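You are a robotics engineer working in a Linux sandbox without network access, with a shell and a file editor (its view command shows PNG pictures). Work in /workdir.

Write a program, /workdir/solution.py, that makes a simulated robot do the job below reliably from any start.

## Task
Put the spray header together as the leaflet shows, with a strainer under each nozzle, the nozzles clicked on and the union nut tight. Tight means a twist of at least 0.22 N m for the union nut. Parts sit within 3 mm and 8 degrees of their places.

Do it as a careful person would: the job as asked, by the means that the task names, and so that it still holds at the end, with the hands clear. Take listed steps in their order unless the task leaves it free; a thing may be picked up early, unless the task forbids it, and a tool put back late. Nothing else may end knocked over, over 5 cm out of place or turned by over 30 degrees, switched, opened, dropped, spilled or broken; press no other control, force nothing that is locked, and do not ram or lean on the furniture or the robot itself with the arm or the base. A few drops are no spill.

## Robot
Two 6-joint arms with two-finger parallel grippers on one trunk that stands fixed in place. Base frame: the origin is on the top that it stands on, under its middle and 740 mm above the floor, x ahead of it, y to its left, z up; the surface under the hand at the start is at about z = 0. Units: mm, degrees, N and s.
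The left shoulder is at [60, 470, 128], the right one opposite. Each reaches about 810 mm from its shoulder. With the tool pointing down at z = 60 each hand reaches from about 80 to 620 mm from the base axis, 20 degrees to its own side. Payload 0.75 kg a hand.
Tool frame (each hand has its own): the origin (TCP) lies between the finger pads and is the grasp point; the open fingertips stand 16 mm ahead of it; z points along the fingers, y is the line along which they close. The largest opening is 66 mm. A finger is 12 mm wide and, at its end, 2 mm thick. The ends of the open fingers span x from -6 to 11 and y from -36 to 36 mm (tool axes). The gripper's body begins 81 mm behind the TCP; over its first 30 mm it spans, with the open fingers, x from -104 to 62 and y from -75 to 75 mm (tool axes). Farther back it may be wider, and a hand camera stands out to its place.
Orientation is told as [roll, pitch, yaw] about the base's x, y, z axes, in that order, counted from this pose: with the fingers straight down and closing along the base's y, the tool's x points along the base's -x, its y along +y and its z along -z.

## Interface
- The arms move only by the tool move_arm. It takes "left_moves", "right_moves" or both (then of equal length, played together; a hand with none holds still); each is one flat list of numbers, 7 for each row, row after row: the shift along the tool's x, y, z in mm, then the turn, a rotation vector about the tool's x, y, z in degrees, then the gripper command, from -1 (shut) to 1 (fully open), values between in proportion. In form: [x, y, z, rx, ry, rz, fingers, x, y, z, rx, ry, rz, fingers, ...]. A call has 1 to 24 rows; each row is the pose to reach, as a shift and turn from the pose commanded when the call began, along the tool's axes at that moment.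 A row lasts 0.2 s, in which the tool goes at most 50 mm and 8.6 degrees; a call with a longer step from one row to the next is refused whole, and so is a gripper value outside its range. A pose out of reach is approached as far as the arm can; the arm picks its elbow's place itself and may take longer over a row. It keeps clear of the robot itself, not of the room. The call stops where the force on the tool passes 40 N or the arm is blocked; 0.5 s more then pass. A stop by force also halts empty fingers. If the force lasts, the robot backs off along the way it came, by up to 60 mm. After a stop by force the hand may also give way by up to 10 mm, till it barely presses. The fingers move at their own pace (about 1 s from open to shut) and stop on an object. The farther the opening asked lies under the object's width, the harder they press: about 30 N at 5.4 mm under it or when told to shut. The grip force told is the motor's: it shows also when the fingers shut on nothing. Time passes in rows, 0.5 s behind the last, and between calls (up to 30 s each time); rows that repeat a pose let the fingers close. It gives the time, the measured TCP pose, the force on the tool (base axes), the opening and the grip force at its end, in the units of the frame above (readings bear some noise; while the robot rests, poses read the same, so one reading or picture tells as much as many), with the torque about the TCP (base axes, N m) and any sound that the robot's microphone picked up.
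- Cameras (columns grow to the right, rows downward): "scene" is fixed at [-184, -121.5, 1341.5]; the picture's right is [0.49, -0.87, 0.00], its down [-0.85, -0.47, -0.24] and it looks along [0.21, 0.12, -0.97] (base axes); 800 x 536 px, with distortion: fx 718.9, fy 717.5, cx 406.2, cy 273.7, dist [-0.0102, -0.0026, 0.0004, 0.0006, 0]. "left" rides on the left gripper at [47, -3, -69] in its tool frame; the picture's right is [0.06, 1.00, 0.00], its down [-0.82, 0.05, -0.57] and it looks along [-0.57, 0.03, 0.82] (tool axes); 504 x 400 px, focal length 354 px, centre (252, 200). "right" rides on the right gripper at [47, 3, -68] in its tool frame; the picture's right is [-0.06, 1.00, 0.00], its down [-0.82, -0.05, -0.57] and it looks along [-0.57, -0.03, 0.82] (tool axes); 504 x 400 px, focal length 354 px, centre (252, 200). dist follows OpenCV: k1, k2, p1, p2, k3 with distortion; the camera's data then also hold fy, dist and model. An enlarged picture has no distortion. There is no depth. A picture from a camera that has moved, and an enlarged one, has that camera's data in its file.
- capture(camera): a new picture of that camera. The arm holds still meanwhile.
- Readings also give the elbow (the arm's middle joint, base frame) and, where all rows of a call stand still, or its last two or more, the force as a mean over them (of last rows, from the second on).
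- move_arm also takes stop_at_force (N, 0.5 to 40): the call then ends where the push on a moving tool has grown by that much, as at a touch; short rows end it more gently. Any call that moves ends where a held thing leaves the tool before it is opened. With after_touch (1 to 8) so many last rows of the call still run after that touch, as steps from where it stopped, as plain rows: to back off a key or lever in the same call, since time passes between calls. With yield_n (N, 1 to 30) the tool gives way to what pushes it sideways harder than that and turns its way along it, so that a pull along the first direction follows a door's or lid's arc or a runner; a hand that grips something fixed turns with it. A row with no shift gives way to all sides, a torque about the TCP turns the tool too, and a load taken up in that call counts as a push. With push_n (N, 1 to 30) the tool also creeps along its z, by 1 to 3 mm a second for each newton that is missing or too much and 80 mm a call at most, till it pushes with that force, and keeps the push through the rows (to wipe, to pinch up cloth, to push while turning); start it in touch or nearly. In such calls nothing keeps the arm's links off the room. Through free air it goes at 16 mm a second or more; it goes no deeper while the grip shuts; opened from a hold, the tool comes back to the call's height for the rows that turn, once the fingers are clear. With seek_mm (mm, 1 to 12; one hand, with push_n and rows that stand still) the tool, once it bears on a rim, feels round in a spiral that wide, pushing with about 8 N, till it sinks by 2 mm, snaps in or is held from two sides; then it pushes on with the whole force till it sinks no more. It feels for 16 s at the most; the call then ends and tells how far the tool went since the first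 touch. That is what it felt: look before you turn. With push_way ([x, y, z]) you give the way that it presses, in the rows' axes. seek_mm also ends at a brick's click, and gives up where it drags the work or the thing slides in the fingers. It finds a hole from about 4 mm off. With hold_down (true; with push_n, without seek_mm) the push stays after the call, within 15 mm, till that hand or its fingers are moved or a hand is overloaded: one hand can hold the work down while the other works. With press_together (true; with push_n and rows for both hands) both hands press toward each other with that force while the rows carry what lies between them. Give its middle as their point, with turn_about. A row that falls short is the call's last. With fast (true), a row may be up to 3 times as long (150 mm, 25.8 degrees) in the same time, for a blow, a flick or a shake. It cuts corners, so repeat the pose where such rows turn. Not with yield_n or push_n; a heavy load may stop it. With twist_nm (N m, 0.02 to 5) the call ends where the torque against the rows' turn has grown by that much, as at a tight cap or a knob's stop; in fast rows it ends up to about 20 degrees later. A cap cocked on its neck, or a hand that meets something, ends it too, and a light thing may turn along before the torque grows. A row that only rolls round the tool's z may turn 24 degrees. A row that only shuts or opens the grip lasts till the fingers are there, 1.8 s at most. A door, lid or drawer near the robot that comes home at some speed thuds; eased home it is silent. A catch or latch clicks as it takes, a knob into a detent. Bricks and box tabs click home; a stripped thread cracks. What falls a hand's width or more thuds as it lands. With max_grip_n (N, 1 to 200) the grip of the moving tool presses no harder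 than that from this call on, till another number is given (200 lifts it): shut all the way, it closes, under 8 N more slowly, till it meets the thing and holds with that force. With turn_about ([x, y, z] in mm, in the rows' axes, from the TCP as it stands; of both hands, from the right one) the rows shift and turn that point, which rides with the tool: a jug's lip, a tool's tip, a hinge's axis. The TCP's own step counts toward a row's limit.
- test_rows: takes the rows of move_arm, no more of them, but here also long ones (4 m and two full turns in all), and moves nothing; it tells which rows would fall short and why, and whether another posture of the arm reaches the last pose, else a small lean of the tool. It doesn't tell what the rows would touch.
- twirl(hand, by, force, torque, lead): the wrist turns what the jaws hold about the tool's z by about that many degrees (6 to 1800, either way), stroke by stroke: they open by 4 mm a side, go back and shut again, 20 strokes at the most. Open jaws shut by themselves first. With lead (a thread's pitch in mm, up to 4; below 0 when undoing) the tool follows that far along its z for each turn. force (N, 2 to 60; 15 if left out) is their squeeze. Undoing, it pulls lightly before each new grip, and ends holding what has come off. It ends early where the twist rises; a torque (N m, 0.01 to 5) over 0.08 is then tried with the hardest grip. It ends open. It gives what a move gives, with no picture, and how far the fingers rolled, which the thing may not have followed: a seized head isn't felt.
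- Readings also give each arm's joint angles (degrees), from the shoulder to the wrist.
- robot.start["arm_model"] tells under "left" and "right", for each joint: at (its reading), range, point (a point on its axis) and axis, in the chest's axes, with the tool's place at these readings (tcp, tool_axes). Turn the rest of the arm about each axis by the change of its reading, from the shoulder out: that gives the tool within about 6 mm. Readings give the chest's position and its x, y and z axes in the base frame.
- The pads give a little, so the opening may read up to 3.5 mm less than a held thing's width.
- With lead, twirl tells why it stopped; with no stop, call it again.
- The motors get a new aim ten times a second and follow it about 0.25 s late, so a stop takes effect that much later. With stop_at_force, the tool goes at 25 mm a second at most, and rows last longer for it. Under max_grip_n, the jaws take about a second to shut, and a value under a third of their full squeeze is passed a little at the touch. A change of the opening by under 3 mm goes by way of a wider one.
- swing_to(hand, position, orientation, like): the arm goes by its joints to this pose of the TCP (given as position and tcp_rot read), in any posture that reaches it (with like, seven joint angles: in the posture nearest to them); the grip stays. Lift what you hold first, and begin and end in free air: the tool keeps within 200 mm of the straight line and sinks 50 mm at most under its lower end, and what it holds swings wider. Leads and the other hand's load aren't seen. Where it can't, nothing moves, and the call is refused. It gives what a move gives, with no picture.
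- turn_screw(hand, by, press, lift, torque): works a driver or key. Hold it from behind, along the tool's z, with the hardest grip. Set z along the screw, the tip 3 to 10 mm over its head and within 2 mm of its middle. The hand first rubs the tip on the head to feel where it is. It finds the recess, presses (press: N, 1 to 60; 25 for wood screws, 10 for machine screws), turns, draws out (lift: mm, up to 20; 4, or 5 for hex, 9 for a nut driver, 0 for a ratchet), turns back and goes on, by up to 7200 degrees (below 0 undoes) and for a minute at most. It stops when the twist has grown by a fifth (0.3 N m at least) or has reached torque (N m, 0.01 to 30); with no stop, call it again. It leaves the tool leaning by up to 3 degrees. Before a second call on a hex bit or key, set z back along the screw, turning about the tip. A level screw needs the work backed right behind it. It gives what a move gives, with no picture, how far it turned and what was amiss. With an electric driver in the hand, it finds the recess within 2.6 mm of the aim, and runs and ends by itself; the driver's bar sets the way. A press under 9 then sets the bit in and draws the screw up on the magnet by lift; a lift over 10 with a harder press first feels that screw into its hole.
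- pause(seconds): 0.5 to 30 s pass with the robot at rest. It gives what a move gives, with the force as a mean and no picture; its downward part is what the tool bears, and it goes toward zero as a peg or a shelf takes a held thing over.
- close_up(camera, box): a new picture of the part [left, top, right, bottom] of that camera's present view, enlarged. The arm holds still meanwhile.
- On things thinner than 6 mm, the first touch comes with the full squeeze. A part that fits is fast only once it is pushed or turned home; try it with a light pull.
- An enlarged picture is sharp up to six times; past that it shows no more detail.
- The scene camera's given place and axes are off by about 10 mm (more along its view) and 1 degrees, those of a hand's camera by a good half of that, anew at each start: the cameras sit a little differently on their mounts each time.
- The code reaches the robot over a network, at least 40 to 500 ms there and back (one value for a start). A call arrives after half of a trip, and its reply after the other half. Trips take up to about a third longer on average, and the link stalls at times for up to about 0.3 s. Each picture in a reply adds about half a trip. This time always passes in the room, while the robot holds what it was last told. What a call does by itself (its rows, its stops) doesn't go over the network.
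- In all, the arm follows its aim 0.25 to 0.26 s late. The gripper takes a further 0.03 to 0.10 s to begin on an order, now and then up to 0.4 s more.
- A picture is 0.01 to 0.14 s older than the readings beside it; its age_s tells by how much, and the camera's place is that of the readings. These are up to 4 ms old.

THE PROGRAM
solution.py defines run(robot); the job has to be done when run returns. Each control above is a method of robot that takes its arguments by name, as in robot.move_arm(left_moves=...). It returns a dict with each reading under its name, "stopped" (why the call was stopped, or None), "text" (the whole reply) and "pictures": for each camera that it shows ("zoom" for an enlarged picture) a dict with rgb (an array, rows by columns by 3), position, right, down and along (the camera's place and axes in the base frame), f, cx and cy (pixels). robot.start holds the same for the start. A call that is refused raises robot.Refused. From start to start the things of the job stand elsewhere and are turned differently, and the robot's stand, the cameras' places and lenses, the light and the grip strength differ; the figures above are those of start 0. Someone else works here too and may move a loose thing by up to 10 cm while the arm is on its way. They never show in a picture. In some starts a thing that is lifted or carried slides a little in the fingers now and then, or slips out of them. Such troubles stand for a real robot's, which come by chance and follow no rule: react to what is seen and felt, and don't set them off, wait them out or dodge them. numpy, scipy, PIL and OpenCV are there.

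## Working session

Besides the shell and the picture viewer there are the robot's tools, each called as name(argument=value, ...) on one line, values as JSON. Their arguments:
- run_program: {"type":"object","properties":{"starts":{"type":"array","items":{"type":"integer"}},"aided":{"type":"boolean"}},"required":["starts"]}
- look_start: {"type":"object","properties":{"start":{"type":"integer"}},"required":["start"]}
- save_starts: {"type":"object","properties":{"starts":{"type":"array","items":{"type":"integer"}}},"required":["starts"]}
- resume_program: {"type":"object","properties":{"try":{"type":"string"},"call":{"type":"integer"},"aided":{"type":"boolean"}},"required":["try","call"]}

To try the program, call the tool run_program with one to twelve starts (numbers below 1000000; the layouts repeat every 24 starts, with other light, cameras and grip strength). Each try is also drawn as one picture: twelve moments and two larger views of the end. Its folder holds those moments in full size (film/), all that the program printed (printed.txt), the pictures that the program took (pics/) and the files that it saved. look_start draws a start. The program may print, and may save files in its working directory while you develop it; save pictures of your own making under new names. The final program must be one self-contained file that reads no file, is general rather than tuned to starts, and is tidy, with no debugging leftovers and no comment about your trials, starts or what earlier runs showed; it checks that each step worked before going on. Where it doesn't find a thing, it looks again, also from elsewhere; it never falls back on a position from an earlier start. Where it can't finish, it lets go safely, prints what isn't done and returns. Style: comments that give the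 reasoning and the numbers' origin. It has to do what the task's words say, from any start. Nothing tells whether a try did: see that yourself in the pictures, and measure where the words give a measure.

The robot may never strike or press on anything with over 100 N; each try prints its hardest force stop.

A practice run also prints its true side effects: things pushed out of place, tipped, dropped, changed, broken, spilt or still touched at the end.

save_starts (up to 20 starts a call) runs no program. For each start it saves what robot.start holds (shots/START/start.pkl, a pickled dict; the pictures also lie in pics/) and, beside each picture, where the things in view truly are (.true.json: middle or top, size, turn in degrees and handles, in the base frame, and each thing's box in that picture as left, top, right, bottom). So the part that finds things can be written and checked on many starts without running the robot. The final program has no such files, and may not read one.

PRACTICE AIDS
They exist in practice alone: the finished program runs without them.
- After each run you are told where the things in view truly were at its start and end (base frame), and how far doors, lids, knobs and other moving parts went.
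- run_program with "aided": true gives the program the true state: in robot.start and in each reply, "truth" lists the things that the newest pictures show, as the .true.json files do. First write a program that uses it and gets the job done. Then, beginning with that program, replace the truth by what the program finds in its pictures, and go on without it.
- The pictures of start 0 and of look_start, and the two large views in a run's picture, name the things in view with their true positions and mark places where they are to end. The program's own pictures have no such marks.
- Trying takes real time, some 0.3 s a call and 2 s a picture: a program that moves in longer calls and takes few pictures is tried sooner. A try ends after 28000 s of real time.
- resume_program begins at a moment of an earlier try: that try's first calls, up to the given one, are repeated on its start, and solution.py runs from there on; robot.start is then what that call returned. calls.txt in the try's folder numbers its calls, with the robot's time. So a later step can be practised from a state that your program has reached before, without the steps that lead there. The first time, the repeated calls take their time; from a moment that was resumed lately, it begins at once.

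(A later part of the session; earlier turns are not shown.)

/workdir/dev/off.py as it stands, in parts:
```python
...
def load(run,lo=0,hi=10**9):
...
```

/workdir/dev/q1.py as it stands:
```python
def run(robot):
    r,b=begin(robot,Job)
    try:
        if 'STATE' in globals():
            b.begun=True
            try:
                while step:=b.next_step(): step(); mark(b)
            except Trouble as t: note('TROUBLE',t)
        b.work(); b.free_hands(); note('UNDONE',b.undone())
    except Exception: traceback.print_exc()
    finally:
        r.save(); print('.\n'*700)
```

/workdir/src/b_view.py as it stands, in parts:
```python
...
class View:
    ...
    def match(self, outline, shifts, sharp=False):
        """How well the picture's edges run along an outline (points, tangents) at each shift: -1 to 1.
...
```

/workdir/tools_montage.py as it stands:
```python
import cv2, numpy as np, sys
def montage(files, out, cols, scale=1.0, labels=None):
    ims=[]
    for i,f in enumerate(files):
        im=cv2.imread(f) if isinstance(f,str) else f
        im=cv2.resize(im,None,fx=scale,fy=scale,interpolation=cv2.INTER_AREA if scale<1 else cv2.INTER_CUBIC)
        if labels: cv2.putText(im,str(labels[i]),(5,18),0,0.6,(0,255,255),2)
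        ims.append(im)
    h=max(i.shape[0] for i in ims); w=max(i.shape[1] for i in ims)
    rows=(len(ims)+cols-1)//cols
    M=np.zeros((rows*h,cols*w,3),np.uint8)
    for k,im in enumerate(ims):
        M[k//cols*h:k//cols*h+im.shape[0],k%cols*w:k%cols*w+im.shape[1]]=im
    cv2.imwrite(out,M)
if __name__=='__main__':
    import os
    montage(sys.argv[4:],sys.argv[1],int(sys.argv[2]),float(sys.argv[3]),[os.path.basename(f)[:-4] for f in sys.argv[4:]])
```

```bash
cd /workdir && cat src/f_plan.py src/g_job.py
```

```text
# Choosing arm, grip and pose

def lifted(pose, height):
    return pose + np.r_[0, 0, height, 0, 0, 0]


def backed(pose, grip):
    """The pose from which the empty hand looks at a part that it grips at `pose`: 38 mm short of its top."""
    distance = grip.kind.shape.height - grip.kind.grip + 38
    return np.r_[pose[:3] - distance * axes(pose[3:])[:, 2], pose[3:]]


def waiting(pose, grip):
    """The pose from which the hand looks at a mouth: the held part is 35 mm over it, and aside so as not to hide it."""
    kind = grip.kind
    aside = (kind.shape.radius + 1 + 0.75 * grip.slant) * heading(pose[5])
    return lifted(pose, kind.meets - kind.seat + 35) + np.r_[aside, 0, 0, 0]


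def opening_for(kind):
    return min(kind.width + 15, 66)


class Planner(Bench):

    def stance(self, arm, grip, foot, axis=UP, looking=backed):
        """The best pose for holding a part here, and its merit; None if there is none.

        Room counts up to 14 mm. Near full stretch the arm steps coarsely, which counts against a pose.
        """
        middle = arm.bearing(foot)
        yaws = middle + np.arange(-165, 166, 15)
        if abs(axis[2]) < 0.7:      # the fingers must close across a lying part
            yaws = np.degrees(np.arctan2(axis[1], axis[0])) + np.arange(-360, 361, 180)
        posts, hand, options = self.posts(foot), hand_points(opening_for(grip.kind)), []
        for yaw in yaws[abs(yaws - middle) < 167]:
            pose = grip.pose(foot, axis, yaw)
            look = looking(pose, grip)
            stretch = max(arm.stretch(look), arm.stretch(lifted(pose, look[2] - pose[2])))
            if abs(pose[4]) < 62 and stretch < 594:
                room = min(self.room(pose, hand, posts), self.room(look, hand, posts))
                # The forearm must pass the trunk, which stands at the origin.
                forearm = np.linspace(arm.shoulder, pose[:3] - 216 * axes(pose[3:])[:, 2], 20)
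                if room > 3 and np.hypot(*forearm.T[:2]).min() > 75:
                    options.append((min(room, 14) - abs(yaw - middle) / 60 - max(stretch - 565, 0) / 6, pose, look))
        for merit, pose, look in sorted(options, key=lambda option: -option[0]):
            if arm.reaches(pose) and arm.reaches(look) and arm.reaches(climb(arm, look)[1], 600):
                return pose, merit
        return None

    def stance_at(self, arm, grip, k):
        """The same for a part at home on mouth k."""
        return self.stance(arm, grip, at(mouths(self.header)[k], grip.kind.seat), looking=waiting)

    def takes(self, part):
        """The ways of taking a part (merit, arm, grip, pose), the best first.

        A slight slant lengthens the reach. The hand pitches 38 degrees one way and 52 the other before it
        meets the table, which together is the quarter turn that stands a lying part up.
        """
        slants = (0, -12, 12, -22, 22) if part.axis[2] > 0.7 else (38, -52, 90, -90) if part.axis[2] > -0.7 else (128, -142)
        takes = []
        for arm in self.arms:
            for grip in (Grip(part.kind, slant) for slant in slants):
                stance = self.stance(arm, grip, part.foot, part.axis)
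                if stance:
                    takes.append((stance[1] - abs(grip.slant) / 6, arm, grip, stance[0]))
        return sorted(takes, key=lambda take: -take[0])

    def direct(self, part, k):
        """The best way of taking a part with which it can go straight onto mouth k; None if there is none."""
        ways = [(take, self.stance_at(*take[1:3], k)) for take in self.takes(part) if abs(take[2].slant) < 30]
        return max(((take[0] + stance[1], *take[1:]) for take, stance in ways if stance), key=lambda take: take[0], default=None)

    def spots(self, arm, grip, k=None):
        """Free spots (as a part there, and the hand's pose) from which the held part can go on toward mouth k.

        It is stood up if the grip allows that, else laid so that the next grip will.
        """
        kind, posts = grip.kind, self.posts()
        upright = abs(grip.slant) < 65
        places = grid(300, 20) + [220, 0, 0]
        free = (np.linalg.norm(places[:, None, :2] - posts[:, :2], axis=2) - posts[:, 2]).min(1)
        free = np.minimum(free, self.back - places[:, 0]) - (kind.shape.radius if upright else kind.shape.height / 2)
        goal = arm.pose() if k is None else mouths(self.header)[k] if upright else np.array([200, 220 * arm.side])
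        for i in np.argsort(np.linalg.norm(places[:, :2] - goal[:2], axis=1) - 4 * np.minimum(free, 40)):
            p = places[i]
            if free[i] < 18 or p[0] < 60 or span(p, arm.shoulder) > 650 or any(span(p, q) < 30 for q in self.taken):
                continue
            for part in [Part(kind, p)] if upright else [laid(kind, p, angle) for angle in range(0, 360, 45)]:
                stance = self.stance(arm, grip, part.foot, part.axis)
                if stance and (k is None or (self.direct(part, k) if upright else any(abs(t[2].slant) < 65 for t in self.takes(part)))):
                    yield part, stance[0]

    def route(self, part, k):
        """The next way of taking a part toward mouth k, and whether it gets there in one go."""
        take = self.direct(part, k)
        if take:
            return take[1:], True
        for take in self.takes(part):
            if next(self.spots(*take[1:3], k), None):
                return take[1:], False
        raise Trouble(f"no way was found to bring the {part.kind.name} from {np.round(part.foot[:2])}")


def laid(kind, middle, angle):
    """A part that lies on its side. The hose tail rests on its flange and its last barb, so it slopes."""
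    axis = unit(heading(angle) - 0.105 * (kind is TAIL) * UP)
    return Part(kind, at(middle, kind.shape.radius) - flat(axis) * kind.shape.height / 2, axis)


# Doing it

class Job(Planner):

    def __init__(self, arms, header):
        super().__init__(arms, header)
        self.relayed = self.begun = self.fresh = False

    def clear_for(self, arm):
        withdraw(self.arms[arm is self.arms[0]])

    def pick(self, arm, grip, pose, part):
        kind = part.kind
        self.clear_for(arm)
        travel(arm, backed(pose, grip), opening=opening_for(kind))
        foot, sure = examine(arm.look(), kind, part.foot, 13)
        note("pick", kind.name, arm.hand, grip.slant, pose, sure, foot - part.foot)
        if sure < 0.5:
            raise Trouble(f"the {kind.name} is not at {np.round(part.foot[:2])}")
        pose = grip.pose(foot, part.axis, pose[5])
        arm.descend(pose)
        arm.jaws(0, max_grip_n=200)
        note("  grip", arm.width, (arm.pose() - pose)[:5])
        if not -4 < arm.width - kind.width < 2:        # the pads give, so it reads up to 3.5 mm less
            raise Trouble(f"the {kind.name} was not gripped")
        pose = arm.pose()
        grip.foot = (foot - pose[:3]) @ axes(pose[3:]) * [1, 0, 1]
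        arm.grip = grip
        self.parts.remove(part)

    def release(self, arm):
        """Opens the jaws, lifts the hand straight off the part and looks at it."""
        grip, arm.grip, here = arm.grip, None, arm.pose()
        look = backed(here, grip)
        arm.jaws(opening_for(grip.kind))
        arm.move(lifted(here, 0.7 * (look[2] - here[2])), look)
        return arm.look()

    def put(self, arm, k=None):
        """Sets the held part down on a bare spot of the table."""
        grip = arm.grip
        for part, pose in self.spots(arm, grip, k):
            middle = at(part.foot + part.axis * grip.kind.shape.height / 2, 0)
            travel(arm, climb(arm, pose)[1])
            view = arm.look()
            note("put", middle, pose, bare(view, middle, grip.kind.shape.radius + 14))
            if bare(view, middle, grip.kind.shape.radius + 14):
                break
            self.taken.append(middle)
        else:
            raise Trouble(f"there is no room to put the {grip.kind.name} down")
        grip.measure(arm, view)
        pose = grip.pose(part.foot, part.axis, pose[5])
        arm.move(climb(arm, pose)[0], lifted(pose, 30))
        arm.descend(lifted(pose, 4))
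        height, _ = arm.press(pose, 4, lambda height: 1.8)
        if height > 6:
            self.taken.append(middle)
            raise Trouble(f"the {grip.kind.name} met something on its way down")
        view = self.release(arm)
        part.foot, sure = examine(view, grip.kind, part.foot, 6)
        note("  stands", height, sure, part.foot, true(near=part.foot))
        if sure < 0.5:
            raise Trouble(f"the {grip.kind.name} did not stay where it was put")
        self.parts.append(part)

    def fit(self, arm, k):
        """Brings the held part home on mouth k. If it lands on the rim, it is lifted and aimed anew."""
        grip, kind = arm.grip, arm.grip.kind
        nozzle, depth = kind.shape is NOZZLE, kind.meets - kind.seat
        for attempt in range(6):
            stance = self.stance_at(arm, grip, k)
            if stance is None:
                raise Trouble(f"the {kind.name} has swung too far in the fingers")
            home = stance[0]
            travel(arm, waiting(home, grip))
            view = arm.look()
            mouth, sure = self.sight(view, k, 8)
            note("fit", k, attempt, home, sure, flat(mouth - mouths(self.header)[k]))
            if sure < 0.5:
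                raise Trouble(f"the place for the {kind.name} is not where it was")
            grip.measure(arm, view)
            home = grip.pose(at(mouth, kind.seat), UP, home[5])
            arm.move(lifted(home, depth + 22))
            arm.descend(lifted(home, depth + 3))
            note("  over", (arm.pose() - home)[:5], true(kind.name.split()[-1], mouth))
            height, snapped = arm.press(home, 19 if nozzle else 6, lambda h: 0.5 * h - 3 if 13 < h < depth - 4 else 3.5,
                                        1.5 if depth > 6 and not nozzle else -7)
            note("  seat", height, snapped, true(kind.name.split()[-1], mouth))
            if snapped or height < (8 if nozzle else min(4, 0.6 * depth)):
                break
            arm.move(lifted(arm.pose(), depth + 20 - height))
        else:
            raise Trouble(f"the {kind.name} does not go into its place")
        view = self.release(arm)
        _, sure = self.sight(view, k, 8, self.level[k] + 1)
        note("  fitted", sure, true(kind.name.split()[-1], mouth))
        if sure < 0.5:
            raise Trouble(f"the {kind.name} did not stay in its place")
        self.level[k] += 1
        if snapped:
            self.fast.add(k)

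    def bring(self, kind, k):
        """Takes one part a stage nearer to mouth k: onto it, or onto a spot from which that can be done."""
        # Mouths are served from left to right, so the leftmost part goes first; a part just set down goes on.
        parts = sorted((part for part in self.parts if part.kind is kind), key=lambda part: -part.foot[1])
        part = self.parts[-1] if self.relayed else parts[0]
        self.relayed = False
        (arm, grip, pose), direct = self.route(part, k)
        self.pick(arm, grip, pose, part)
        if direct:
            self.fit(arm, k)
        else:
            self.put(arm, k)
            self.relayed = True

    def click(self, k):
        """Presses a nozzle home with the shut fingers; its top then stands 6 mm lower than when it is loose."""
        tip = Kind("fingertips", None, Shape([(1, 0), (1, 1)]), None, None, 0, 63, 57)
        for slant in (0, -12, 12, -22, 22):
            for arm in sorted(self.arms, key=lambda arm: span(arm.shoulder, mouths(self.header)[k])):
                stance = self.stance(arm, Grip(tip, slant), at(mouths(self.header)[k], 57))
                if stance:
                    self.clear_for(arm)
                    home = stance[0]
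                    look = backed(home, Grip(tip, slant))
                    travel(arm, look, opening=30)
                    foot, sure = self.sight(arm.look(), k, 8)
                    if sure < 0.5:
                        raise Trouble("a nozzle is not where it was")
                    home[:2] = foot[:2]
                    arm.move(lifted(home, 32), opening=0)
                    arm.descend(lifted(home, 10))
                    height, snapped = arm.press(home, 22, lambda height: 3)
                    note("click", k, height, snapped)
                    arm.move(look)
                    if not snapped and height > 3:
                        raise Trouble("a nozzle does not click on")
                    self.fast.add(k)
                    return
        raise Trouble("a nozzle is out of reach")

    def tighten(self):
        """Runs the nut down in long strokes with a light grip, then pulls it tight in small steps."""
        inlet = mouths(self.header)[8]
        arm = min(self.arms, key=lambda arm: span(arm.shoulder, inlet))
        self.clear_for(arm)

        def around(z, yaw):     # the wrist rolls about the TCP, so that is what goes over the nut's middle
            return np.r_[at(inlet, z) + flat(axes([0, 0, yaw]) @ TIP), 0, 0, yaw]

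        posts, hand = self.posts(inlet), hand_points(60)
        runs = [[]]
        for yaw in arm.bearing(inlet) + np.arange(150, -151, -10):
            if self.room(around(43, yaw), hand, posts) > 4:
                runs[-1].append(yaw)
            else:
                runs.append([])
        yaws = max(runs, key=len)
        if len(yaws) < 5:
            raise Trouble("there is no room to turn the nut")
        travel(arm, around(ALOFT, yaws[0]), opening=60)
        inlet, sure = examine(arm.look(), TAIL, at(inlet, TAIL.seat), 8)
        note("nut", arm.hand, yaws[0], yaws[-1], sure, inlet)
        if sure < 0.4:
            raise Trouble("the nut is not where it was")
        turned = 0.0
        while turned < 1800:        # three turns of 2 mm bring it home
            pose = around(max(50 - turned / 180, 44), yaws[0])
            arm.descend(pose) if arm.pose()[2] > pose[2] + 8 else arm.move(pose)
            arm.jaws(0, max_grip_n=15)
            if not -4 < arm.width - NUT.width < 3:
                raise Trouble("the nut was not gripped")
            start = arm.pose()[5]
            snug = arm.roll(start - yaws[-1] - 25, 2, twist_nm=0.15)
            note("  stroke", start - arm.pose()[5], arm.pose() - pose, arm.twist, arm.width, snug, arm.reply["stopped"])
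            if snug:
                arm.jaws(0, max_grip_n=200)
                while arm.twist < TIGHT and arm.pose()[5] > yaws[-1]:
                    arm.roll(3 if arm.twist > 0.15 else 8)
                    note("  pull", start - arm.pose()[5], arm.twist)
            turned += start - arm.pose()[5]
            tight = arm.twist >= TIGHT and snug
            arm.jaws(60, max_grip_n=200)
            if tight:
                break
            arm.roll(arm.pose()[5] - yaws[0])
        else:
            raise Trouble("the nut does not come tight")
        arm.move(around(ALOFT, arm.pose()[5]))
        view = arm.look()
        middle, _ = examine(view, TAIL, inlet, 4)
        foot, match, _ = view.locate(NUT.shape, at(middle, 40), 6, plane=(unit(np.cross(UP, middle - view.eye)), UP))
        note("  tight", turned, foot[2], match, true("nut"))
        self.fast.add(8)

    def next_step(self):
        """The first step of the leaflet that is still open and can be done, as a function; None if there is none."""
        order = np.argsort(-mouths(self.header)[:, 1])
        for kind in KINDS:
            for k in order:
                stack, level = STACKS[k], self.level[k]
                if stack[level:level + 1] == [kind] and any(part.kind is kind for part in self.parts):
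                    return lambda: self.bring(kind, k)
                if stack[-1] is kind and level == len(stack) and k not in self.fast:
                    return self.tighten if kind is NUT else lambda: self.click(k)
        return None

    def free_hands(self):
        """Puts down what is held, opens the jaws and parks both arms."""
        for arm in self.arms:
            if arm.grip and arm.width > arm.grip.kind.width - 5:
                self.put(arm)
            arm.grip = None
            if arm.opening == 0:
                arm.jaws(min(max(arm.width + 15, 30), 66), max_grip_n=200)
        for arm in sorted(self.arms, key=lambda arm: arm.pose()[2]):
            withdraw(arm)

    def undone(self):
        """What is still open, in words."""
        todo = [f"{len(self.missing(kind))} x {kind.name} not fitted" for kind in KINDS if self.missing(kind)]
        loose = [stack[-1] for k, stack in enumerate(STACKS) if self.level[k] == len(stack) and k not in self.fast]
        return todo + [f"{kind.name} not {'tight' if kind is NUT else 'clicked on'}" for kind in loose]

    def work(self):
        """Works through the leaflet. After any trouble, and at the end, it takes stock with empty hands."""
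        for _ in range(10):
            try:
                self.free_hands()
                if self.begun:
                    self.inspect()
                if not self.undone():
                    return
                if not (self.begun and self.fresh):
                    self.survey()
                self.begun = True
                mark(self)
                if not self.next_step():
                    return
                while step := self.next_step():
                    step()
                    mark(self)
            except Trouble as trouble:
                note("TROUBLE", trouble, [t for t in true() if t[2] > 10])
                print(f"Trouble: {trouble}.")


TIGHT = 0.5     # N m: twice what is asked, as the wrist's own friction is part of the reading
```

```bash
cd /workdir && sed -i "s/r.save(); print('.\\\\n'\*700)/r.save()/" dev/q1.py && tail -3 dev/q1.py && ls runs/028_start0 && cat dev/pics.py dev/off.py dev/h2.py dev/f3.py && for k in 0 5 4 8; do echo == $k; grep -E "TROUBLE|UNDONE|Error" runs/028_start$k/printed.txt | cut -c1-330; done
```

```text
    except Exception: traceback.print_exc()
    finally:
        r.save()
calls.txt
film
film.png
log.pkl
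pics
printed.txt
solution.py
states.pkl
# pics.py run lo hi [cols] : the program's pictures between two calls
exec(open('/workdir/dev/off.py').read())
def pics(run,lo,hi):
    L=pickle.load(open(f'/workdir/runs/{run}/log.pkl','rb')); out=[]
    for nm,k,o in L[1:]:
        if lo<=o['n']<=hi and o['pictures']: out.append((f"{run[-3:]}:{o['n']}",cv2.imdecode(list(o['pictures'].values())[0]['rgb'],1)[:,:,::-1].copy()))
    return out
if __name__=='__main__':
    a=sys.argv[1:]; P=[]
    while a: P+=pics(a[0],int(a[1]),int(a[2])); a=a[3:]
    montage([p[1] for p in P],'tmp/m.png',min(len(P),4 if len(P)<13 else 6),1 if len(P)<13 else .66,[p[0] for p in P])
import sys,glob,pickle,os; sys.path[:0]=['/workdir']
from tools_montage import montage
exec(''.join(open(f).read() for f in sorted(glob.glob('/workdir/src/*.py'))))
np.set_printoptions(precision=2,suppress=True,linewidth=200)
def note(*a): print(*a)
class R_:
    class Refused(Exception): pass
def load(run,lo=0,hi=10**9):
    L=pickle.load(open(f'/workdir/runs/{run}/log.pkl','rb')); r=R_(); r.start=L[0][2]
    arms={h:Arm(r,h) for h in('left','right')}; V=[]
    cal=[o['cal'] for _,_,o in L if o.get('cal')][-1]
    for h,a in arms.items(): a.errors=cal[h][0]
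    for n,(nm,k,o) in enumerate(L):
        for h,a in arms.items():
            if h+'_position' in o and (n+3>=lo and n<=hi): a.take(o)
        if nm in('capture','close_up') and k['camera']!='scene' and lo<=n<=hi:
            p=dict(list(o['pictures'].values())[0]); p['rgb']=cv2.imdecode(p['rgb'],1); a=arms[k['camera']]; a.width=o['cal'][a.hand][1]
            v=View(a,p); v.n=n; v.truth=o.get('truth'); V.append(v)
    return arms,V,L
def draw(v,outs=(),s=1,box=None,col=(0,0,255)):
    im=v.rgb[:,:,::-1]; o=np.zeros(2)
    if box is not None: im=im[box[1]:box[3],box[0]:box[2]]; o=np.array(box[:2])
    im=cv2.resize(im,None,fx=s,fy=s,interpolation=cv2.INTER_CUBIC)
    for P in outs:
        for u in (v.pixels(P)-o+.5)*s-.5: cv2.circle(im,tuple(int(x*16) for x in u),8,col,-1,cv2.LINE_AA,4)
    return im
# zoomed in-hand pictures, with the fitted outline
exec(open('/workdir/dev/off.py').read())
import re
def helds(run):
    out=[]; kind=None
    for l in open(f'/workdir/runs/{run}/printed.txt'):
        m=re.match(r'\[(\d+) \d+\] pick (.*?) (left|right)',l)
        if m: kind=[k for k in KINDS if k.name==m[2]][0]
        m=re.match(r'\[(\d+) \d+\]   held \[(.*?)\] (\S+) \S+ \[.*?\] \[(.*?)\]',l)
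        if m: out.append((int(m[1]),kind,np.array(m[2].split(),float),float(m[3]),np.array(m[4].split(),float)))
    return out
if __name__=='__main__':
    I=[]
    for run in sys.argv[1:]:
        arms,V,L=load(run,73); V={L[v.n][2]['n']:v for v in V}
        for n,k,foot,slant,x in helds(run):
            v=V[n]; sw=turn([0,-x[3],0]); g=Grip(k,slant)
            I.append(draw(v,[k.shape.outline(v.tip+v.tool@(sw@foot+x[:3]),v.tool@sw@g.axis(),v.eye)[0]],1.3))
    montage(I[:12],'tmp/m.png',3)
exec(open('/workdir/dev/off.py').read())
import time
for run in sys.argv[1:]:
    arms,V,L=load(run); t0=time.time()
    h=[x for x in map(spot_header,V[:3]) if x][0][0]
    print([len(x[1]) if x else 0 for x in map(spot_header,V[:23])])
    b=Job(list(arms.values()),h); b.list_parts(V[-8:]); print(b.back,time.time()-t0)
    pickle.dump((h,b.back,[(KINDS.index(p.kind),p.foot) for p in b.parts]),open(f'tmp/{run}.parts','wb'))
== 0
[175 308] TROUBLE the union nut did not stay in its place []
[548 784] TROUBLE the strainer does not go into its place []
[633 934] TROUBLE there is no room to put the strainer down []
[633 934] TROUBLE there is no room to put the strainer down []
[633 934] TROUBLE there is no room to put the strainer down []
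[633 934] TROUBLE there is no room to put the strainer down []
[633 934] TROUBLE there is no room to put the strainer down []
[633 934] TROUBLE there is no room to put the strainer down []
[633 934] TROUBLE there is no room to put the strainer down []
[633 934] TROUBLE there is no room to put the strainer down []
    b.work(); b.free_hands(); note('UNDONE',b.undone())
== 5
[172 327] TROUBLE the union nut did not stay in its place []
[704 1171] UNDONE ['1 x union nut not fitted', '1 x strainer not fitted', '1 x red nozzle not fitted']
== 4
[99 219] TROUBLE the washer is not at [342. -91.] []
[565 966] UNDONE ['1 x washer not fitted', '1 x hose tail not fitted', '1 x union nut not fitted', '1 x strainer not fitted', '1 x blue nozzle not fitted']
== 8
[72 183] TROUBLE the flow restrictor is not at [333. 177.] []
[191 394] TROUBLE the union nut did not stay in its place []
[812 1329] TROUBLE the left hand was stopped: stopped in row 2 (left hand): the force on the tool passed its limit at 50 N (the readings are from after the stop); the commanded pose is now the measured one []
[861 1419] UNDONE []
```

```bash
cd /workdir && grep -v "press" runs/028_start0/printed.txt | awk -F'[][ ]' '$2>=150 && $2<=200 || $2>=500' | cut -c1-260 | head -90
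```

```text
[153 281]   grip 42.0 [ 0.43  0.08 -0.55 -0.04 -0.19]
[156 287] fit 8 0 [204.95  59.49  48.45   0.   -22.   -70.54] 0.89 [-0.07  0.47  0.  ]
[157 287]   held [ 2.42 -0.    4.9 ] -22 0.57 [0.53 0.54 0.57 0.56 0.38] [-2.75  0.09  1.88  0.99]
[162 293]   over [-0.37 -0.99 51.29 -0.28 -0.57] []
[172 305]   seat 0.09 False []
[175 308]   fitted 0.47 []
[175 308] TROUBLE the union nut did not stay in its place []
Trouble: the union nut did not stay in its place.
[184 330] inspect 0 0 {0: 0.87, 1: 0.08}
[184 330] inspect 1 0 {0: 0.91, 1: 0.1}
[184 330] inspect 2 0 {0: 0.89, 1: 0.0}
[184 330] inspect 3 0 {0: 0.86, 1: 0.0}
[184 330] inspect 4 0 {0: 0.87, 1: 0.2}
[184 330] inspect 5 0 {0: 0.88, 1: 0.12}
[184 330] inspect 6 0 {0: 0.87, 1: 0.05}
[184 330] inspect 7 0 {0: 0.83, 1: 0.08}
[184 330] inspect 8 3 {2: 0.24, 3: 0.46, 4: 0.49}
[501 735]   over [-0.66 -0.21 15.48 -0.17 -0.2 ] [('jet strainer', [206.0, -65.0, 49.0], 0, [37.0, 61.0], 122.0)]
[504 738]   seat 13.37 False [('jet strainer', [207.0, -65.0, 47.0], 0, [35.0, 59.0], 122.0)]
[507 741] fit 0 2 [207.48 -67.27  36.76   0.   -12.29 -74.63] 0.85 [ 0.25 -1.13  0.  ]
[508 741]   held [ 4.38  0.1  12.1 ] -12.29 0.81 [0.81 0.81 0.81 0.81 0.81] [ 0.06 -0.01 -0.05 -0.36]
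[513 747]   over [-0.4   0.33 14.88  0.03  0.05] [('jet strainer', [207.0, -65.0, 49.0], 0, [37.0, 61.0], 121.0)]
[514 749]   seat 13.19 False [('jet strainer', [207.0, -65.0, 47.0], 0, [35.0, 59.0], 122.0)]
[517 751] fit 0 3 [207.51 -67.33  36.73   0.   -12.65 -74.63] 0.86 [ 0.23 -0.79  0.  ]
[518 751]   held [ 4.52  0.09 12.03] -12.65 0.8 [0.8 0.8 0.8 0.8 0.8] [ 0.02  0.01 -0.03  0.01]
[523 758]   over [ 0.24  0.19 15.    0.03 -0.05] [('jet strainer', [207.0, -64.0, 49.0], 0, [37.0, 61.0], 122.0)]
[525 760]   seat 12.32 False [('jet strainer', [207.0, -64.0, 47.0], 0, [34.0, 59.0], 122.0)]
[528 762] fit 0 4 [207.5  -67.36  36.7    0.   -12.64 -74.63] 0.84 [ 0.06 -0.88  0.  ]
[529 762]   held [ 4.53  0.11 12.  ] -12.64 0.8 [0.8 0.8 0.8 0.8 0.8] [-0.01 -0.    0.01 -0.06]
[534 769]   over [-0.31  0.52 14.09  0.03  0.2 ] [('jet strainer', [206.0, -64.0, 48.0], 0, [36.0, 60.0], 121.0)]
[536 771]   seat 12.61 False [('jet strainer', [206.0, -65.0, 47.0], 1, [34.0, 59.0], 122.0)]
[539 774] fit 0 5 [207.5  -67.35  36.71   0.   -12.69 -74.63] 0.85 [ 0.   -0.88  0.  ]
[540 774]   held [ 4.53  0.1  12.  ] -12.69 0.81 [0.81 0.81 0.81 0.81 0.81] [ 0.23 -0.01 -0.1  -1.45]
[544 779]   over [ 0.1  -0.24 15.71  0.07 -0.13] [('jet strainer', [207.0, -65.0, 50.0], 0, [38.0, 62.0], 121.0)]
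[547 783]   seat 13.86 False [('jet strainer', [207.0, -67.0, 48.0], 1, [36.0, 60.0], 121.0)]
[548 784] TROUBLE the strainer does not go into its place []
Trouble: the strainer does not go into its place.
[550 787] put [280. -60.   0.] [280.69 -61.92  12.66   0.   -14.15 -67.45] False
[552 789] put [300. -20.   0.] [300.81 -21.87  12.66   0.   -14.15 -63.9 ] False
[554 792] put [320. -60.   0.] [320.81 -61.87  12.66   0.   -14.15 -63.86] False
[556 794] put [ 240. -100.    0.] [ 240.52 -101.97   12.66    0.    -14.15  -72.47] False
[558 798] put [160. -80.   0.] [161.89 -80.78  12.66   0.   -14.15 -19.69] False
[560 803] put [300.  20.   0.] [ 299.31   18.08   12.66    0.    -14.15 -106.92] False
[563 809] put [340. -20.   0.] [342.04 -20.11  12.66   0.   -14.15  -0.25] False
[565 814] put [ 100. -100.    0.] [  99.51 -101.98   12.66    0.    -14.15 -100.98] False
[568 820] put [340.  20.   0.] [342.04  19.97  12.66   0.   -14.15   1.9 ] False
[571 828] put [ 60. -80.   0.] [  58.19  -80.93   12.66    0.    -14.15 -149.99] False
[573 832] put [ 100. -140.    0.] [ 100.03 -142.04   12.66    0.    -14.15  -86.24] False
[575 836] put [320.  60.   0.] [320.51  58.03  12.66   0.   -14.15 -72.61] False
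[577 839] put [80. 60.  0.] [ 81.02  58.23  12.66   0.   -14.15 -57.19] False
[579 842] put [100. 100.   0.] [100.12  97.96  12.66   0.   -14.15 -83.81] False
[581 845] put [100.  20.   0.] [100.08  17.96  12.66   0.   -14.15 -84.91] False
[583 848] put [340. 100.   0.] [340.15  97.97  12.66   0.   -14.15 -82.87] False
[585 852] put [ 60. 100.   0.] [  58.9    98.28   12.66    0.    -14.15 -119.98] False
[587 856] put [120. 140.   0.] [120.27 137.98  12.66   0.   -14.15 -79.68] False
[589 858] put [ 80. 140.   0.] [ 80.02 137.96  12.66   0.   -14.15 -86.51] False
[592 866] put [340. 140.   0.] [340.27 142.02  12.66   0.   -14.15  85.32] False
[595 874] put [120. 180.   0.] [120.32 177.98  12.66   0.   -14.15 -78.29] False
[597 877] put [ 80. 180.   0.] [ 80.04 177.96  12.66   0.   -14.15 -86.04] False
[599 880] put [140. 220.   0.] [140.53 218.03  12.66   0.   -14.15 -72.23] False
[601 883] put [100. 220.   0.] [100.22 217.97  12.66   0.   -14.15 -80.89] False
[603 887] put [340. 200.   0.] [342.04 199.94  12.66   0.   -14.15   1.05] False
[605 891] put [260. 240.   0.] [261.26 238.4   12.66   0.   -14.15 -48.98] False
[607 894] put [300. 240.   0.] [301.4  238.52  12.66   0.   -14.15 -43.77] False
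[609 898] put [ 60. 220.   0.] [ 59.9  217.96  12.66   0.   -14.15 -89.98] False
[611 901] put [200. 260.   0.] [201.05 258.25  12.66   0.   -14.15 -56.29] False
[613 904] put [160. 260.   0.] [160.79 258.12  12.66   0.   -14.15 -64.51] False
[615 906] put [120. 260.   0.] [120.47 258.01  12.66   0.   -14.15 -74.03] False
[617 910] put [340. 240.   0.] [340.1  237.96  12.66   0.   -14.15 -84.39] False
[619 913] put [240. 280.   0.] [241.33 278.45  12.66   0.   -14.15 -46.53] False
[621 916] put [ 80. 260.   0.] [ 80.1  257.96  12.66   0.   -14.15 -84.53] False
[623 920] put [280. 280.   0.] [281.48 278.59  12.66   0.   -14.15 -40.8 ] False
[625 923] put [320. 280.   0.] [321.86 279.17  12.66   0.   -14.15 -21.15] False
[627 926] put [200. 300.   0.] [201.22 298.36  12.66   0.   -14.15 -50.51] False
[629 929] put [160. 300.   0.] [160.95 298.19  12.66   0.   -14.15 -59.51] False
[631 932] put [120. 300.   0.] [120.59 298.05  12.66   0.   -14.15 -70.53] False
[633 934] put [ 80. 300.   0.] [ 80.14 297.96  12.66   0.   -14.15 -83.26] False
[633 934] TROUBLE there is no room to put the strainer down []
Trouble: there is no room to put the strainer down.
[633 934] TROUBLE there is no room to put the strainer down []
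Trouble: there is no room to put the strainer down.
[633 934] TROUBLE there is no room to put the strainer down []
Trouble: there is no room to put the strainer down.
[633 934] TROUBLE there is no room to put the strainer down []
Trouble: there is no room to put the strainer down.
[633 934] TROUBLE there is no room to put the strainer down []
Trouble: there is no room to put the strainer down.
[633 934] TROUBLE there is no room to put the strainer down []
Trouble: there is no room to put the strainer down.
[633 934] TROUBLE there is no room to put the strainer down []
```

```bash
cd /workdir && export OMP_NUM_THREADS=1 OPENBLAS_NUM_THREADS=1; rm -f tmp/m.png; python3 dev/pics.py 028_start0 512 548 && ls -la tmp/m.png
```

```text
-rw-r--r-- 1 agent agent 1374954 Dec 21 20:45 tmp/m.png
```

View /workdir/tmp/m.png

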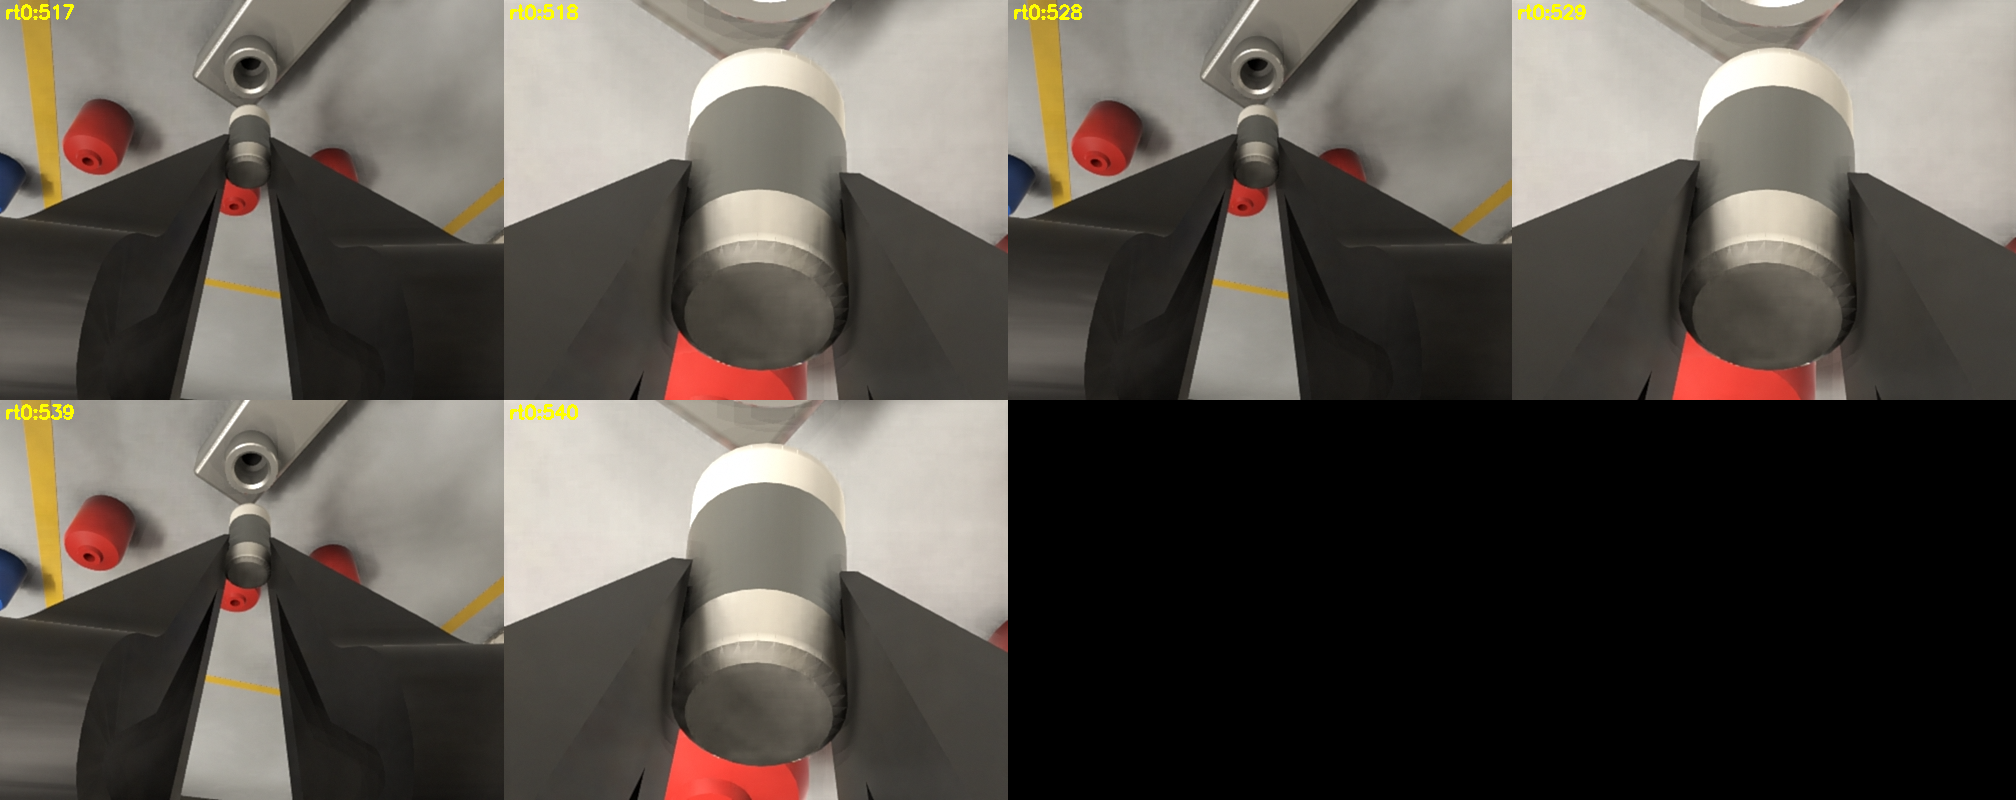

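```bash
cd /workdir && awk -F'[][ ]' '$2>=470 && $2<=515' runs/028_start0/printed.txt | cut -c1-200 | head -50; python3 - <<'E'
import pickle
L=pickle.load(open('runs/028_start0/log.pkl','rb'))
for nm,k,o in L:
    if o.get('n') in (526,):
        for t in o.get('truth',[]): print(t)
E
```

```text
[470 696]   press [-0.57  0.35  2.56] -1.7 False
[471 697]   press [-0.5   0.03  1.68] 7.4 False
[471 697]   seat 1.68 False [('jet strainer', [126.0, -38.0, 36.0], 1, [24.0, 48.0], 149.0)]
[474 700]   fitted 0.86 [('jet strainer', [126.0, -37.0, 36.0], 0, [24.0, 48.0], 150.0)]
[476 705] pick strainer left -12 [ 79.5  259.07  19.     0.   -12.   -84.69] 0.85 [-4.74  6.65  0.  ]
[482 712]   grip 10.4 [-0.47 -1.15 -1.21 -0.   -0.45]
[485 718] fit 0 0 [207.45 -66.77  37.78   0.   -12.   -74.63] 0.85 [ 0.14 -0.91  0.  ]
[486 718]   held [ 4.05  0.   13.23] -12 0.82 [0.82 0.82 0.82 0.82 0.82] [ 0.23  0.1  -1.06 -0.17]
[490 723]   over [ 0.44 -0.03 14.52  0.14 -0.13] [('jet strainer', [207.0, -65.0, 49.0], 0, [37.0, 61.0], 122.0)]
[491 724]   press [-0.    0.15 12.74] 5.3 False
[492 726]   press [-0.4   0.05 12.44] 5.3 False
[493 727]   press [-0.5   0.05 12.34] 6.8 False
[493 727]   seat 12.34 False [('jet strainer', [206.0, -64.0, 46.0], 0, [34.0, 58.0], 122.0)]
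[496 729] fit 0 1 [207.47 -67.23  36.79   0.   -12.17 -74.63] 0.85 [ 0.38 -1.35  0.  ]
[497 729]   held [ 4.32  0.1  12.15] -12.17 0.82 [0.82 0.82 0.82 0.82 0.82] [ 0.04  0.01 -0.04 -0.11]
[501 735]   over [-0.66 -0.21 15.48 -0.17 -0.2 ] [('jet strainer', [206.0, -65.0, 49.0], 0, [37.0, 61.0], 122.0)]
[502 736]   press [-0.52 -0.61 13.69] 3.8 False
[503 737]   press [-0.44 -0.49 13.59] 5.8 False
[504 738]   press [-0.38 -0.34 13.37] 10.3 False
[504 738]   seat 13.37 False [('jet strainer', [207.0, -65.0, 47.0], 0, [35.0, 59.0], 122.0)]
[507 741] fit 0 2 [207.48 -67.27  36.76   0.   -12.29 -74.63] 0.85 [ 0.25 -1.13  0.  ]
[508 741]   held [ 4.38  0.1  12.1 ] -12.29 0.81 [0.81 0.81 0.81 0.81 0.81] [ 0.06 -0.01 -0.05 -0.36]
[513 747]   over [-0.4   0.33 14.88  0.03  0.05] [('jet strainer', [207.0, -65.0, 49.0], 0, [37.0, 61.0], 121.0)]
[514 749]   press [-0.38 -0.1  13.19] 7.1 False
[514 749]   seat 13.19 False [('jet strainer', [207.0, -65.0, 47.0], 0, [35.0, 59.0], 122.0)]
{'name': 'spray header', 'centre': [203.0, 62.0, 20.0], 'size': [280.0, 114.0, 40.0], 'yaw': -108.0, 'tilt': 0, 'foot_top_z': [0.0, 40.0]}
{'name': 'jet strainer', 'centre': [144.0, 16.0, 36.0], 'size': [12.0, 12.0, 24.0], 'yaw': 136.0, 'tilt': 0, 'foot_top_z': [24.0, 48.0]}
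{'name': 'jet strainer', 'centre': [183.0, 134.0, 36.0], 'size': [12.0, 12.0, 24.0], 'yaw': 117.0, 'tilt': 0, 'foot_top_z': [24.0, 48.0]}
{'name': 'jet strainer', 'centre': [280.0, 160.0, 36.0], 'size': [12.0, 12.0, 24.0], 'yaw': 115.0, 'tilt': 0, 'foot_top_z': [24.0, 48.0]}
{'name': 'jet strainer', 'centre': [201.0, 187.0, 36.0], 'size': [12.0, 12.0, 24.0], 'yaw': 91.0, 'tilt': 0, 'foot_top_z': [24.0, 48.0]}
{'name': 'jet strainer', 'centre': [206.0, -65.0, 67.0], 'size': [12.0, 12.0, 24.0], 'yaw': 121.0, 'tilt': 0, 'foot_top_z': [55.0, 79.0]}
{'name': 'jet strainer', 'centre': [126.0, -37.0, 36.0], 'size': [12.0, 12.0, 24.0], 'yaw': 150.0, 'tilt': 0, 'foot_top_z': [24.0, 48.0]}
{'name': 'jet strainer', 'centre': [224.0, -11.0, 36.0], 'size': [12.0, 12.0, 24.0], 'yaw': 57.0, 'tilt': 0, 'foot_top_z': [24.0, 48.0]}
{'name': 'jet strainer', 'centre': [263.0, 107.0, 36.0], 'size': [12.0, 12.0, 24.0], 'yaw': 66.0, 'tilt': 0, 'foot_top_z': [24.0, 48.0]}
{'name': 'flow restrictor', 'centre': [203.0, 62.0, 38.0], 'size': [16.0, 16.0, 28.0], 'yaw': 149.0, 'tilt': 0, 'foot_top_z': [24.0, 52.0]}
{'name': 'sealing washer', 'centre': [203.0, 61.0, 44.0], 'size': [30.0, 30.0, 8.0], 'yaw': -146.0, 'tilt': 0, 'foot_top_z': [40.0, 48.0]}
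{'name': 'hose tail', 'centre': [203.0, 62.0, 70.0], 'size': [30.0, 30.0, 43.0], 'yaw': -166.0, 'tilt': 0, 'foot_top_z': [48.0, 91.0]}
{'name': 'red nozzle', 'centre': [148.0, -133.0, 17.0], 'size': [28.0, 28.0, 33.0], 'yaw': 99.0, 'tilt': 0, 'foot_top_z': [0.0, 33.0]}
{'name': 'blue nozzle', 'centre': [88.0, -191.0, 17.0], 'size': [28.0, 28.0, 33.0], 'yaw': 85.0, 'tilt': 0, 'foot_top_z': [0.0, 33.0]}
{'name': 'blue nozzle', 'centre': [33.0, -217.0, 17.0], 'size': [28.0, 28.0, 33.0], 'yaw': 105.0, 'tilt': 0, 'foot_top_z': [0.0, 33.0]}
{'name': 'red nozzle', 'centre': [223.0, -139.0, 17.0], 'size': [28.0, 28.0, 33.0], 'yaw': 76.0, 'tilt': 0, 'foot_top_z': [0.0, 33.0]}
```

```bash
cd /workdir && cat > dev/st.py <<'E'
# per-fit summary of runs
import re,sys
for run in sys.argv[1:]:
    print('==',run); cur=None
    for l in open(f'/workdir/runs/{run}/printed.txt'):
        m=re.match(r'\[(\d+) \d+\] pick (.*?) (left|right) (\S+) \[(.*?)\] (\S+)',l)
        if m:
            if cur: print(cur)
            p=m[5].split(); cur=f"{m[1]:>4} {m[2][:8]:8} {m[3][0]} {m[4]:>4} ({float(p[0]):.0f},{float(p[1]):.0f}) {m[6]}"
        m=re.match(r'\[(\d+) \d+\] fit (\d) (\d) \[.*?\] (\S+) \[(.*?)\]',l)
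        if m: cur+=f" | k{m[2]} {m[4]}"
        m=re.match(r'\[(\d+) \d+\]   held \[.*?\] \S+ (\S+) \[.*?\] \[(.*?)\]',l)
        if m: x=[float(v) for v in m[3].split()]; cur+=f" h{m[2]}[{x[0]:.0f},{x[2]:.0f},{x[3]:.0f}]"
        m=re.match(r'\[(\d+) \d+\]   seat (\S+) (\S+)',l)
        if m: cur+=f" s{float(m[2]):.1f}{'*' if m[3]=='True' else ''}"
        m=re.match(r'\[(\d+) \d+\]   (fitted|stands) (\S+)',l)
        if m: cur+=f" {m[2]} {m[3]}"
        m=re.match(r'\[(\d+) \d+\] (TROUBLE|UNDONE|click|  tight) (.{0,90})',l)
        if m:
            if cur: print(cur)
            cur=None; print(f'{m[1]:>4}',m[2],m[3])
    if cur: print(cur)
E
python3 dev/st.py 028_start4 028_start5 028_start8 | cut -c1-200
```

```text
== 028_start4
  77 flow res r   12 (357,-37) 0.94 | k8 0.92 h0.84[-0,-1,1] s3.3 fitted 0.9
  99 washer   r   12 (342,-91) 0.0
  99 TROUBLE the washer is not at [342. -91.] []
 129 strainer l    0 (203,208) 0.89 | k6 0.91 h0.79[-0,-0,-0] s-0.5 fitted 0.88
 154 strainer l    0 (164,186) 0.88 | k7 0.91 h0.76[-0,-1,-0] s-0.0 fitted 0.89
 178 strainer l    0 (223,167) 0.87 | k4 0.88 h0.67[0,-0,0] s-0.3 fitted 0.88
 201 strainer l  -12 (124,167) 0.84 | k5 0.85 h0.68[0,-0,-0] s0.8 fitted 0.85
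 223 strainer r  -22 (84,147) 0.83 | k2 0.87 h0.82[0,-4,0] s9.8 | k2 0.88 h0.83[-0,0,0] s1.4 fitted 0.63
 260 strainer r  -22 (183,146) 0.78 | k3 0.83 h0.72[0,-4,1] s3.1 fitted 0.82
 284 strainer r  -22 (144,127) 0.83 | k0 0.81 h0.78[0,-3,0] s2.7 fitted 0.69
 304 strainer r  -12 (104,107) 0.82 | k1 0.84 h0.78[0,-3,0] s2.7 fitted 0.84
 328 blue noz r    0 (352,-319) 0.8 | k4 0.87 h0.52[-1,1,1] s1.9* fitted 0.8
 357 blue noz r    0 (81,-342) 0.86 | k5 0.89 h0.56[-1,-0,1] s1.1* fitted 0.84
 386 blue noz r    0 (211,-393) 0.86 | k2 0.91 h0.55[-0,1,1] s-0.0* fitted 0.79
 414 red nozz r    0 (42,-276) 0.88 | k6 0.89 h0.58[-1,-1,1] s1.6* fitted 0.86
 447 red nozz r    0 (144,-304) 0.86 | k7 0.89 h0.57[-1,0,1] s1.1* fitted 0.86
 478 red nozz r    0 (295,-314) 0.88 | k0 0.91 h0.59[-1,1,0] s1.0* fitted 0.85
 505 red nozz r    0 (228,-335) 0.87 | k1 0.9 h0.55[-1,1,1] s-0.0* fitted 0.82
 565 UNDONE ['1 x washer not fitted', '1 x hose tail not fitted', '1 x union nut not fitted', '1 x str
== 028_start5
  72 flow res l    0 (355,199) 0.95 | k8 0.92 h0.86[0,-0,0] s0.5 fitted 0.92
  98 washer   l    0 (341,147) 0.91 | k8 0.91 h0.68[-0,-0,1] s-0.2 fitted 0.85
 124 hose tai l    0 (335,33) 0.89 | k8 0.83 h0.67[1,-3,1] s1.0 fitted 0.86
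 149 union nu r  -22 (346,-54) 0.64 | k8 0.82 h0.56[-1,3,0] s-2.3 fitted 0.43
 172 TROUBLE the union nut did not stay in its place []
 205 strainer l    0 (181,378) 0.91 | k7 0.9 h0.7[-0,-1,0] s0.4 fitted 0.88
 229 strainer l    0 (223,373) 0.88 | k6 0.89 h0.7[0,-1,0] s0.7 fitted 0.88
 252 strainer l    0 (267,366) 0.89 | k5 0.91 h0.73[0,-1,0] s10.1 | k5 0.91 h0.77[0,-0,0] s10.3 | k5 0.91 h0.78[-0,0,0] s0.2 fitted 0.89
 298 strainer l    0 (131,340) 0.88 | k4 0.91 h0.75[-1,-1,-0] s10.8 | k4 0.91 h0.74[0,-0,0] s1.1 fitted 0.88
 333 strainer l    0 (174,334) 0.88 | k3 0.91 h0.76[0,-1,-0] s0.7 fitted 0.89
 355 strainer l    0 (217,329) 0.88 | k2 0.88 h0.79[0,-1,0] s12.7 | k2 0.86 h0.77[0,-0,-0] s12.2 | k2 0.89 h0.76[0,-0,0] s12.5 | k2 0.88 h0.76[-0,0,-0] s11.9 | k2 0.9 h0.77[-0,0,-0] s1.7 fitted 0.89
 422 strainer l    0 (261,323) 0.88 | k1 0.93 h0.73[0,-1,-0] s1.7 fitted 0.88
 446 blue noz l    0 (139,-64) 0.88 | k5 0.89 h0.55[1,-2,0] s-0.2* fitted 0.81
 475 blue noz r    0 (340,-197) 0.86 h0.62[1,-1,-0] stands -0.22
 502 blue noz l    0 (339,21) 0.87 | k4 0.89 h0.51[1,-3,0] s1.1* fitted 0.73
 534 blue noz r    0 (256,-226) 0.86 | k3 0.87 h0.61[-0,-1,1] s-0.8* fitted 0.84
 564 blue noz r  -12 (156,-241) 0.77 | k2 0.76 h0.59[0,-1,0] s-0.4* fitted 0.71
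 598 red nozz l  -12 (268,-89) 0.8 | k7 0.88 h0.56[1,-4,1] s1.1* fitted 0.66
 622 red nozz l  -12 (81,-138) 0.76 | k6 0.87 h0.53[1,-3,1] s0.9* fitted 0.72
 649 red nozz r    0 (210,-145) 0.88 | k1 0.92 h0.52[-0,1,-1] s-1.8* fitted 0.82
 704 UNDONE ['1 x union nut not fitted', '1 x strainer not fitted', '1 x red nozzle not fitted']
== 028_start8
  72 flow res l    0 (333,177) 0.0
  72 TROUBLE the flow restrictor is not at [333. 177.] []
 100 flow res l    0 (307,92) 0.92 | k8 0.87 h0.84[-1,1,0] s-0.2 fitted 0.92
 124 washer   l   12 (350,107) 0.94 | k8 0.87 h0.69[-1,0,1] s-0.2 fitted 0.91
 145 hose tai l    0 (349,56) 0.91 | k8 0.87 h0.82[0,-1,0] s0.8 fitted 0.86
 167 union nu l  -12 (342,-28) 0.71 | k8 0.87 h0.51[-2,6,-2] s-2.5 fitted 0.44
 191 TROUBLE the union nut did not stay in its place []
 219 strainer l    0 (370,385) 0.83 | k7 0.89 h0.67[-0,1,1] s11.5 | k7 0.9 h0.68[1,0,-6] s1.0 fitted 0.85
 252 strainer l    0 (327,376) 0.9 | k6 0.85 h0.69[-0,1,0] s1.4 fitted 0.89
 276 strainer l    0 (284,367) 0.89 | k5 0.85 h0.81[0,1,-1] s0.1 fitted 0.87
 299 strainer l    0 (241,358) 0.86 | k4 0.87 h0.71[0,-0,-0] s10.0 | k4 0.89 h0.74[-0,0,-0] s10.2 | k4 0.88 h0.75[-0,0,-0] s-0.4 fitted 0.89
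 348 strainer l   12 (379,342) 0.92 | k3 0.89 h0.72[-0,1,1] s0.8 fitted 0.92
 372 strainer l    0 (336,333) 0.88 | k2 0.87 h0.73[-0,1,0] s10.4 | k2 0.85 h0.73[0,-0,0] s0.5 fitted 0.89
 406 strainer l    0 (293,324) 0.86 | k1 0.84 h0.8[0,0,-1] s0.8 fitted 0.9
 428 strainer l    0 (250,315) 0.85 | k0 0.86 h0.78[0,0,-0] s11.7 | k0 0.87 h0.78[-0,0,0] s1.1 fitted 0.88
 464 blue noz r    0 (325,-161) 0.81 h0.61[-2,2,-1] stands -0.12
 488 blue noz l    0 (321,39) 0.86 | k5 0.89 h0.58[0,-0,1] s-0.5* fitted 0.81
 515 blue noz r   22 (207,-216) 0.92 | k4 0.95 h0.73[-1,0,-1] s1.7* fitted 0.92
 542 blue noz r    0 (314,-220) 0.79 | k3 0.94 h0.61[-3,1,0] s0.7* fitted 0.81
 571 blue noz r    0 (122,-267) 0.84 | k2 0.81 h0.65[-2,0,-1] s0.1* fitted 0.81
 602 red nozz l   12 (69,-82) 0.95 | k7 0.95 h0.67[0,-1,-1] s0.5* fitted 0.93
 627 red nozz l  -12 (166,-98) 0.79 | k6 0.88 h0.62[1,-2,1] s-0.5* fitted 0.66
 655 red nozz r    0 (274,-125) 0.8 | k1 0.92 h0.63[-1,1,-0] s-0.3* fitted 0.8
 686 red nozz r    0 (134,-189) 0.82 | k0 0.94 h0.59[-1,0,-0] s-0.1* fitted 0.79
 812 TROUBLE the left hand was stopped: stopped in row 2 (left hand): the force on the tool passed its 
 853   tight 6.36 37.2 0.48 []
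 861 UNDONE []
```

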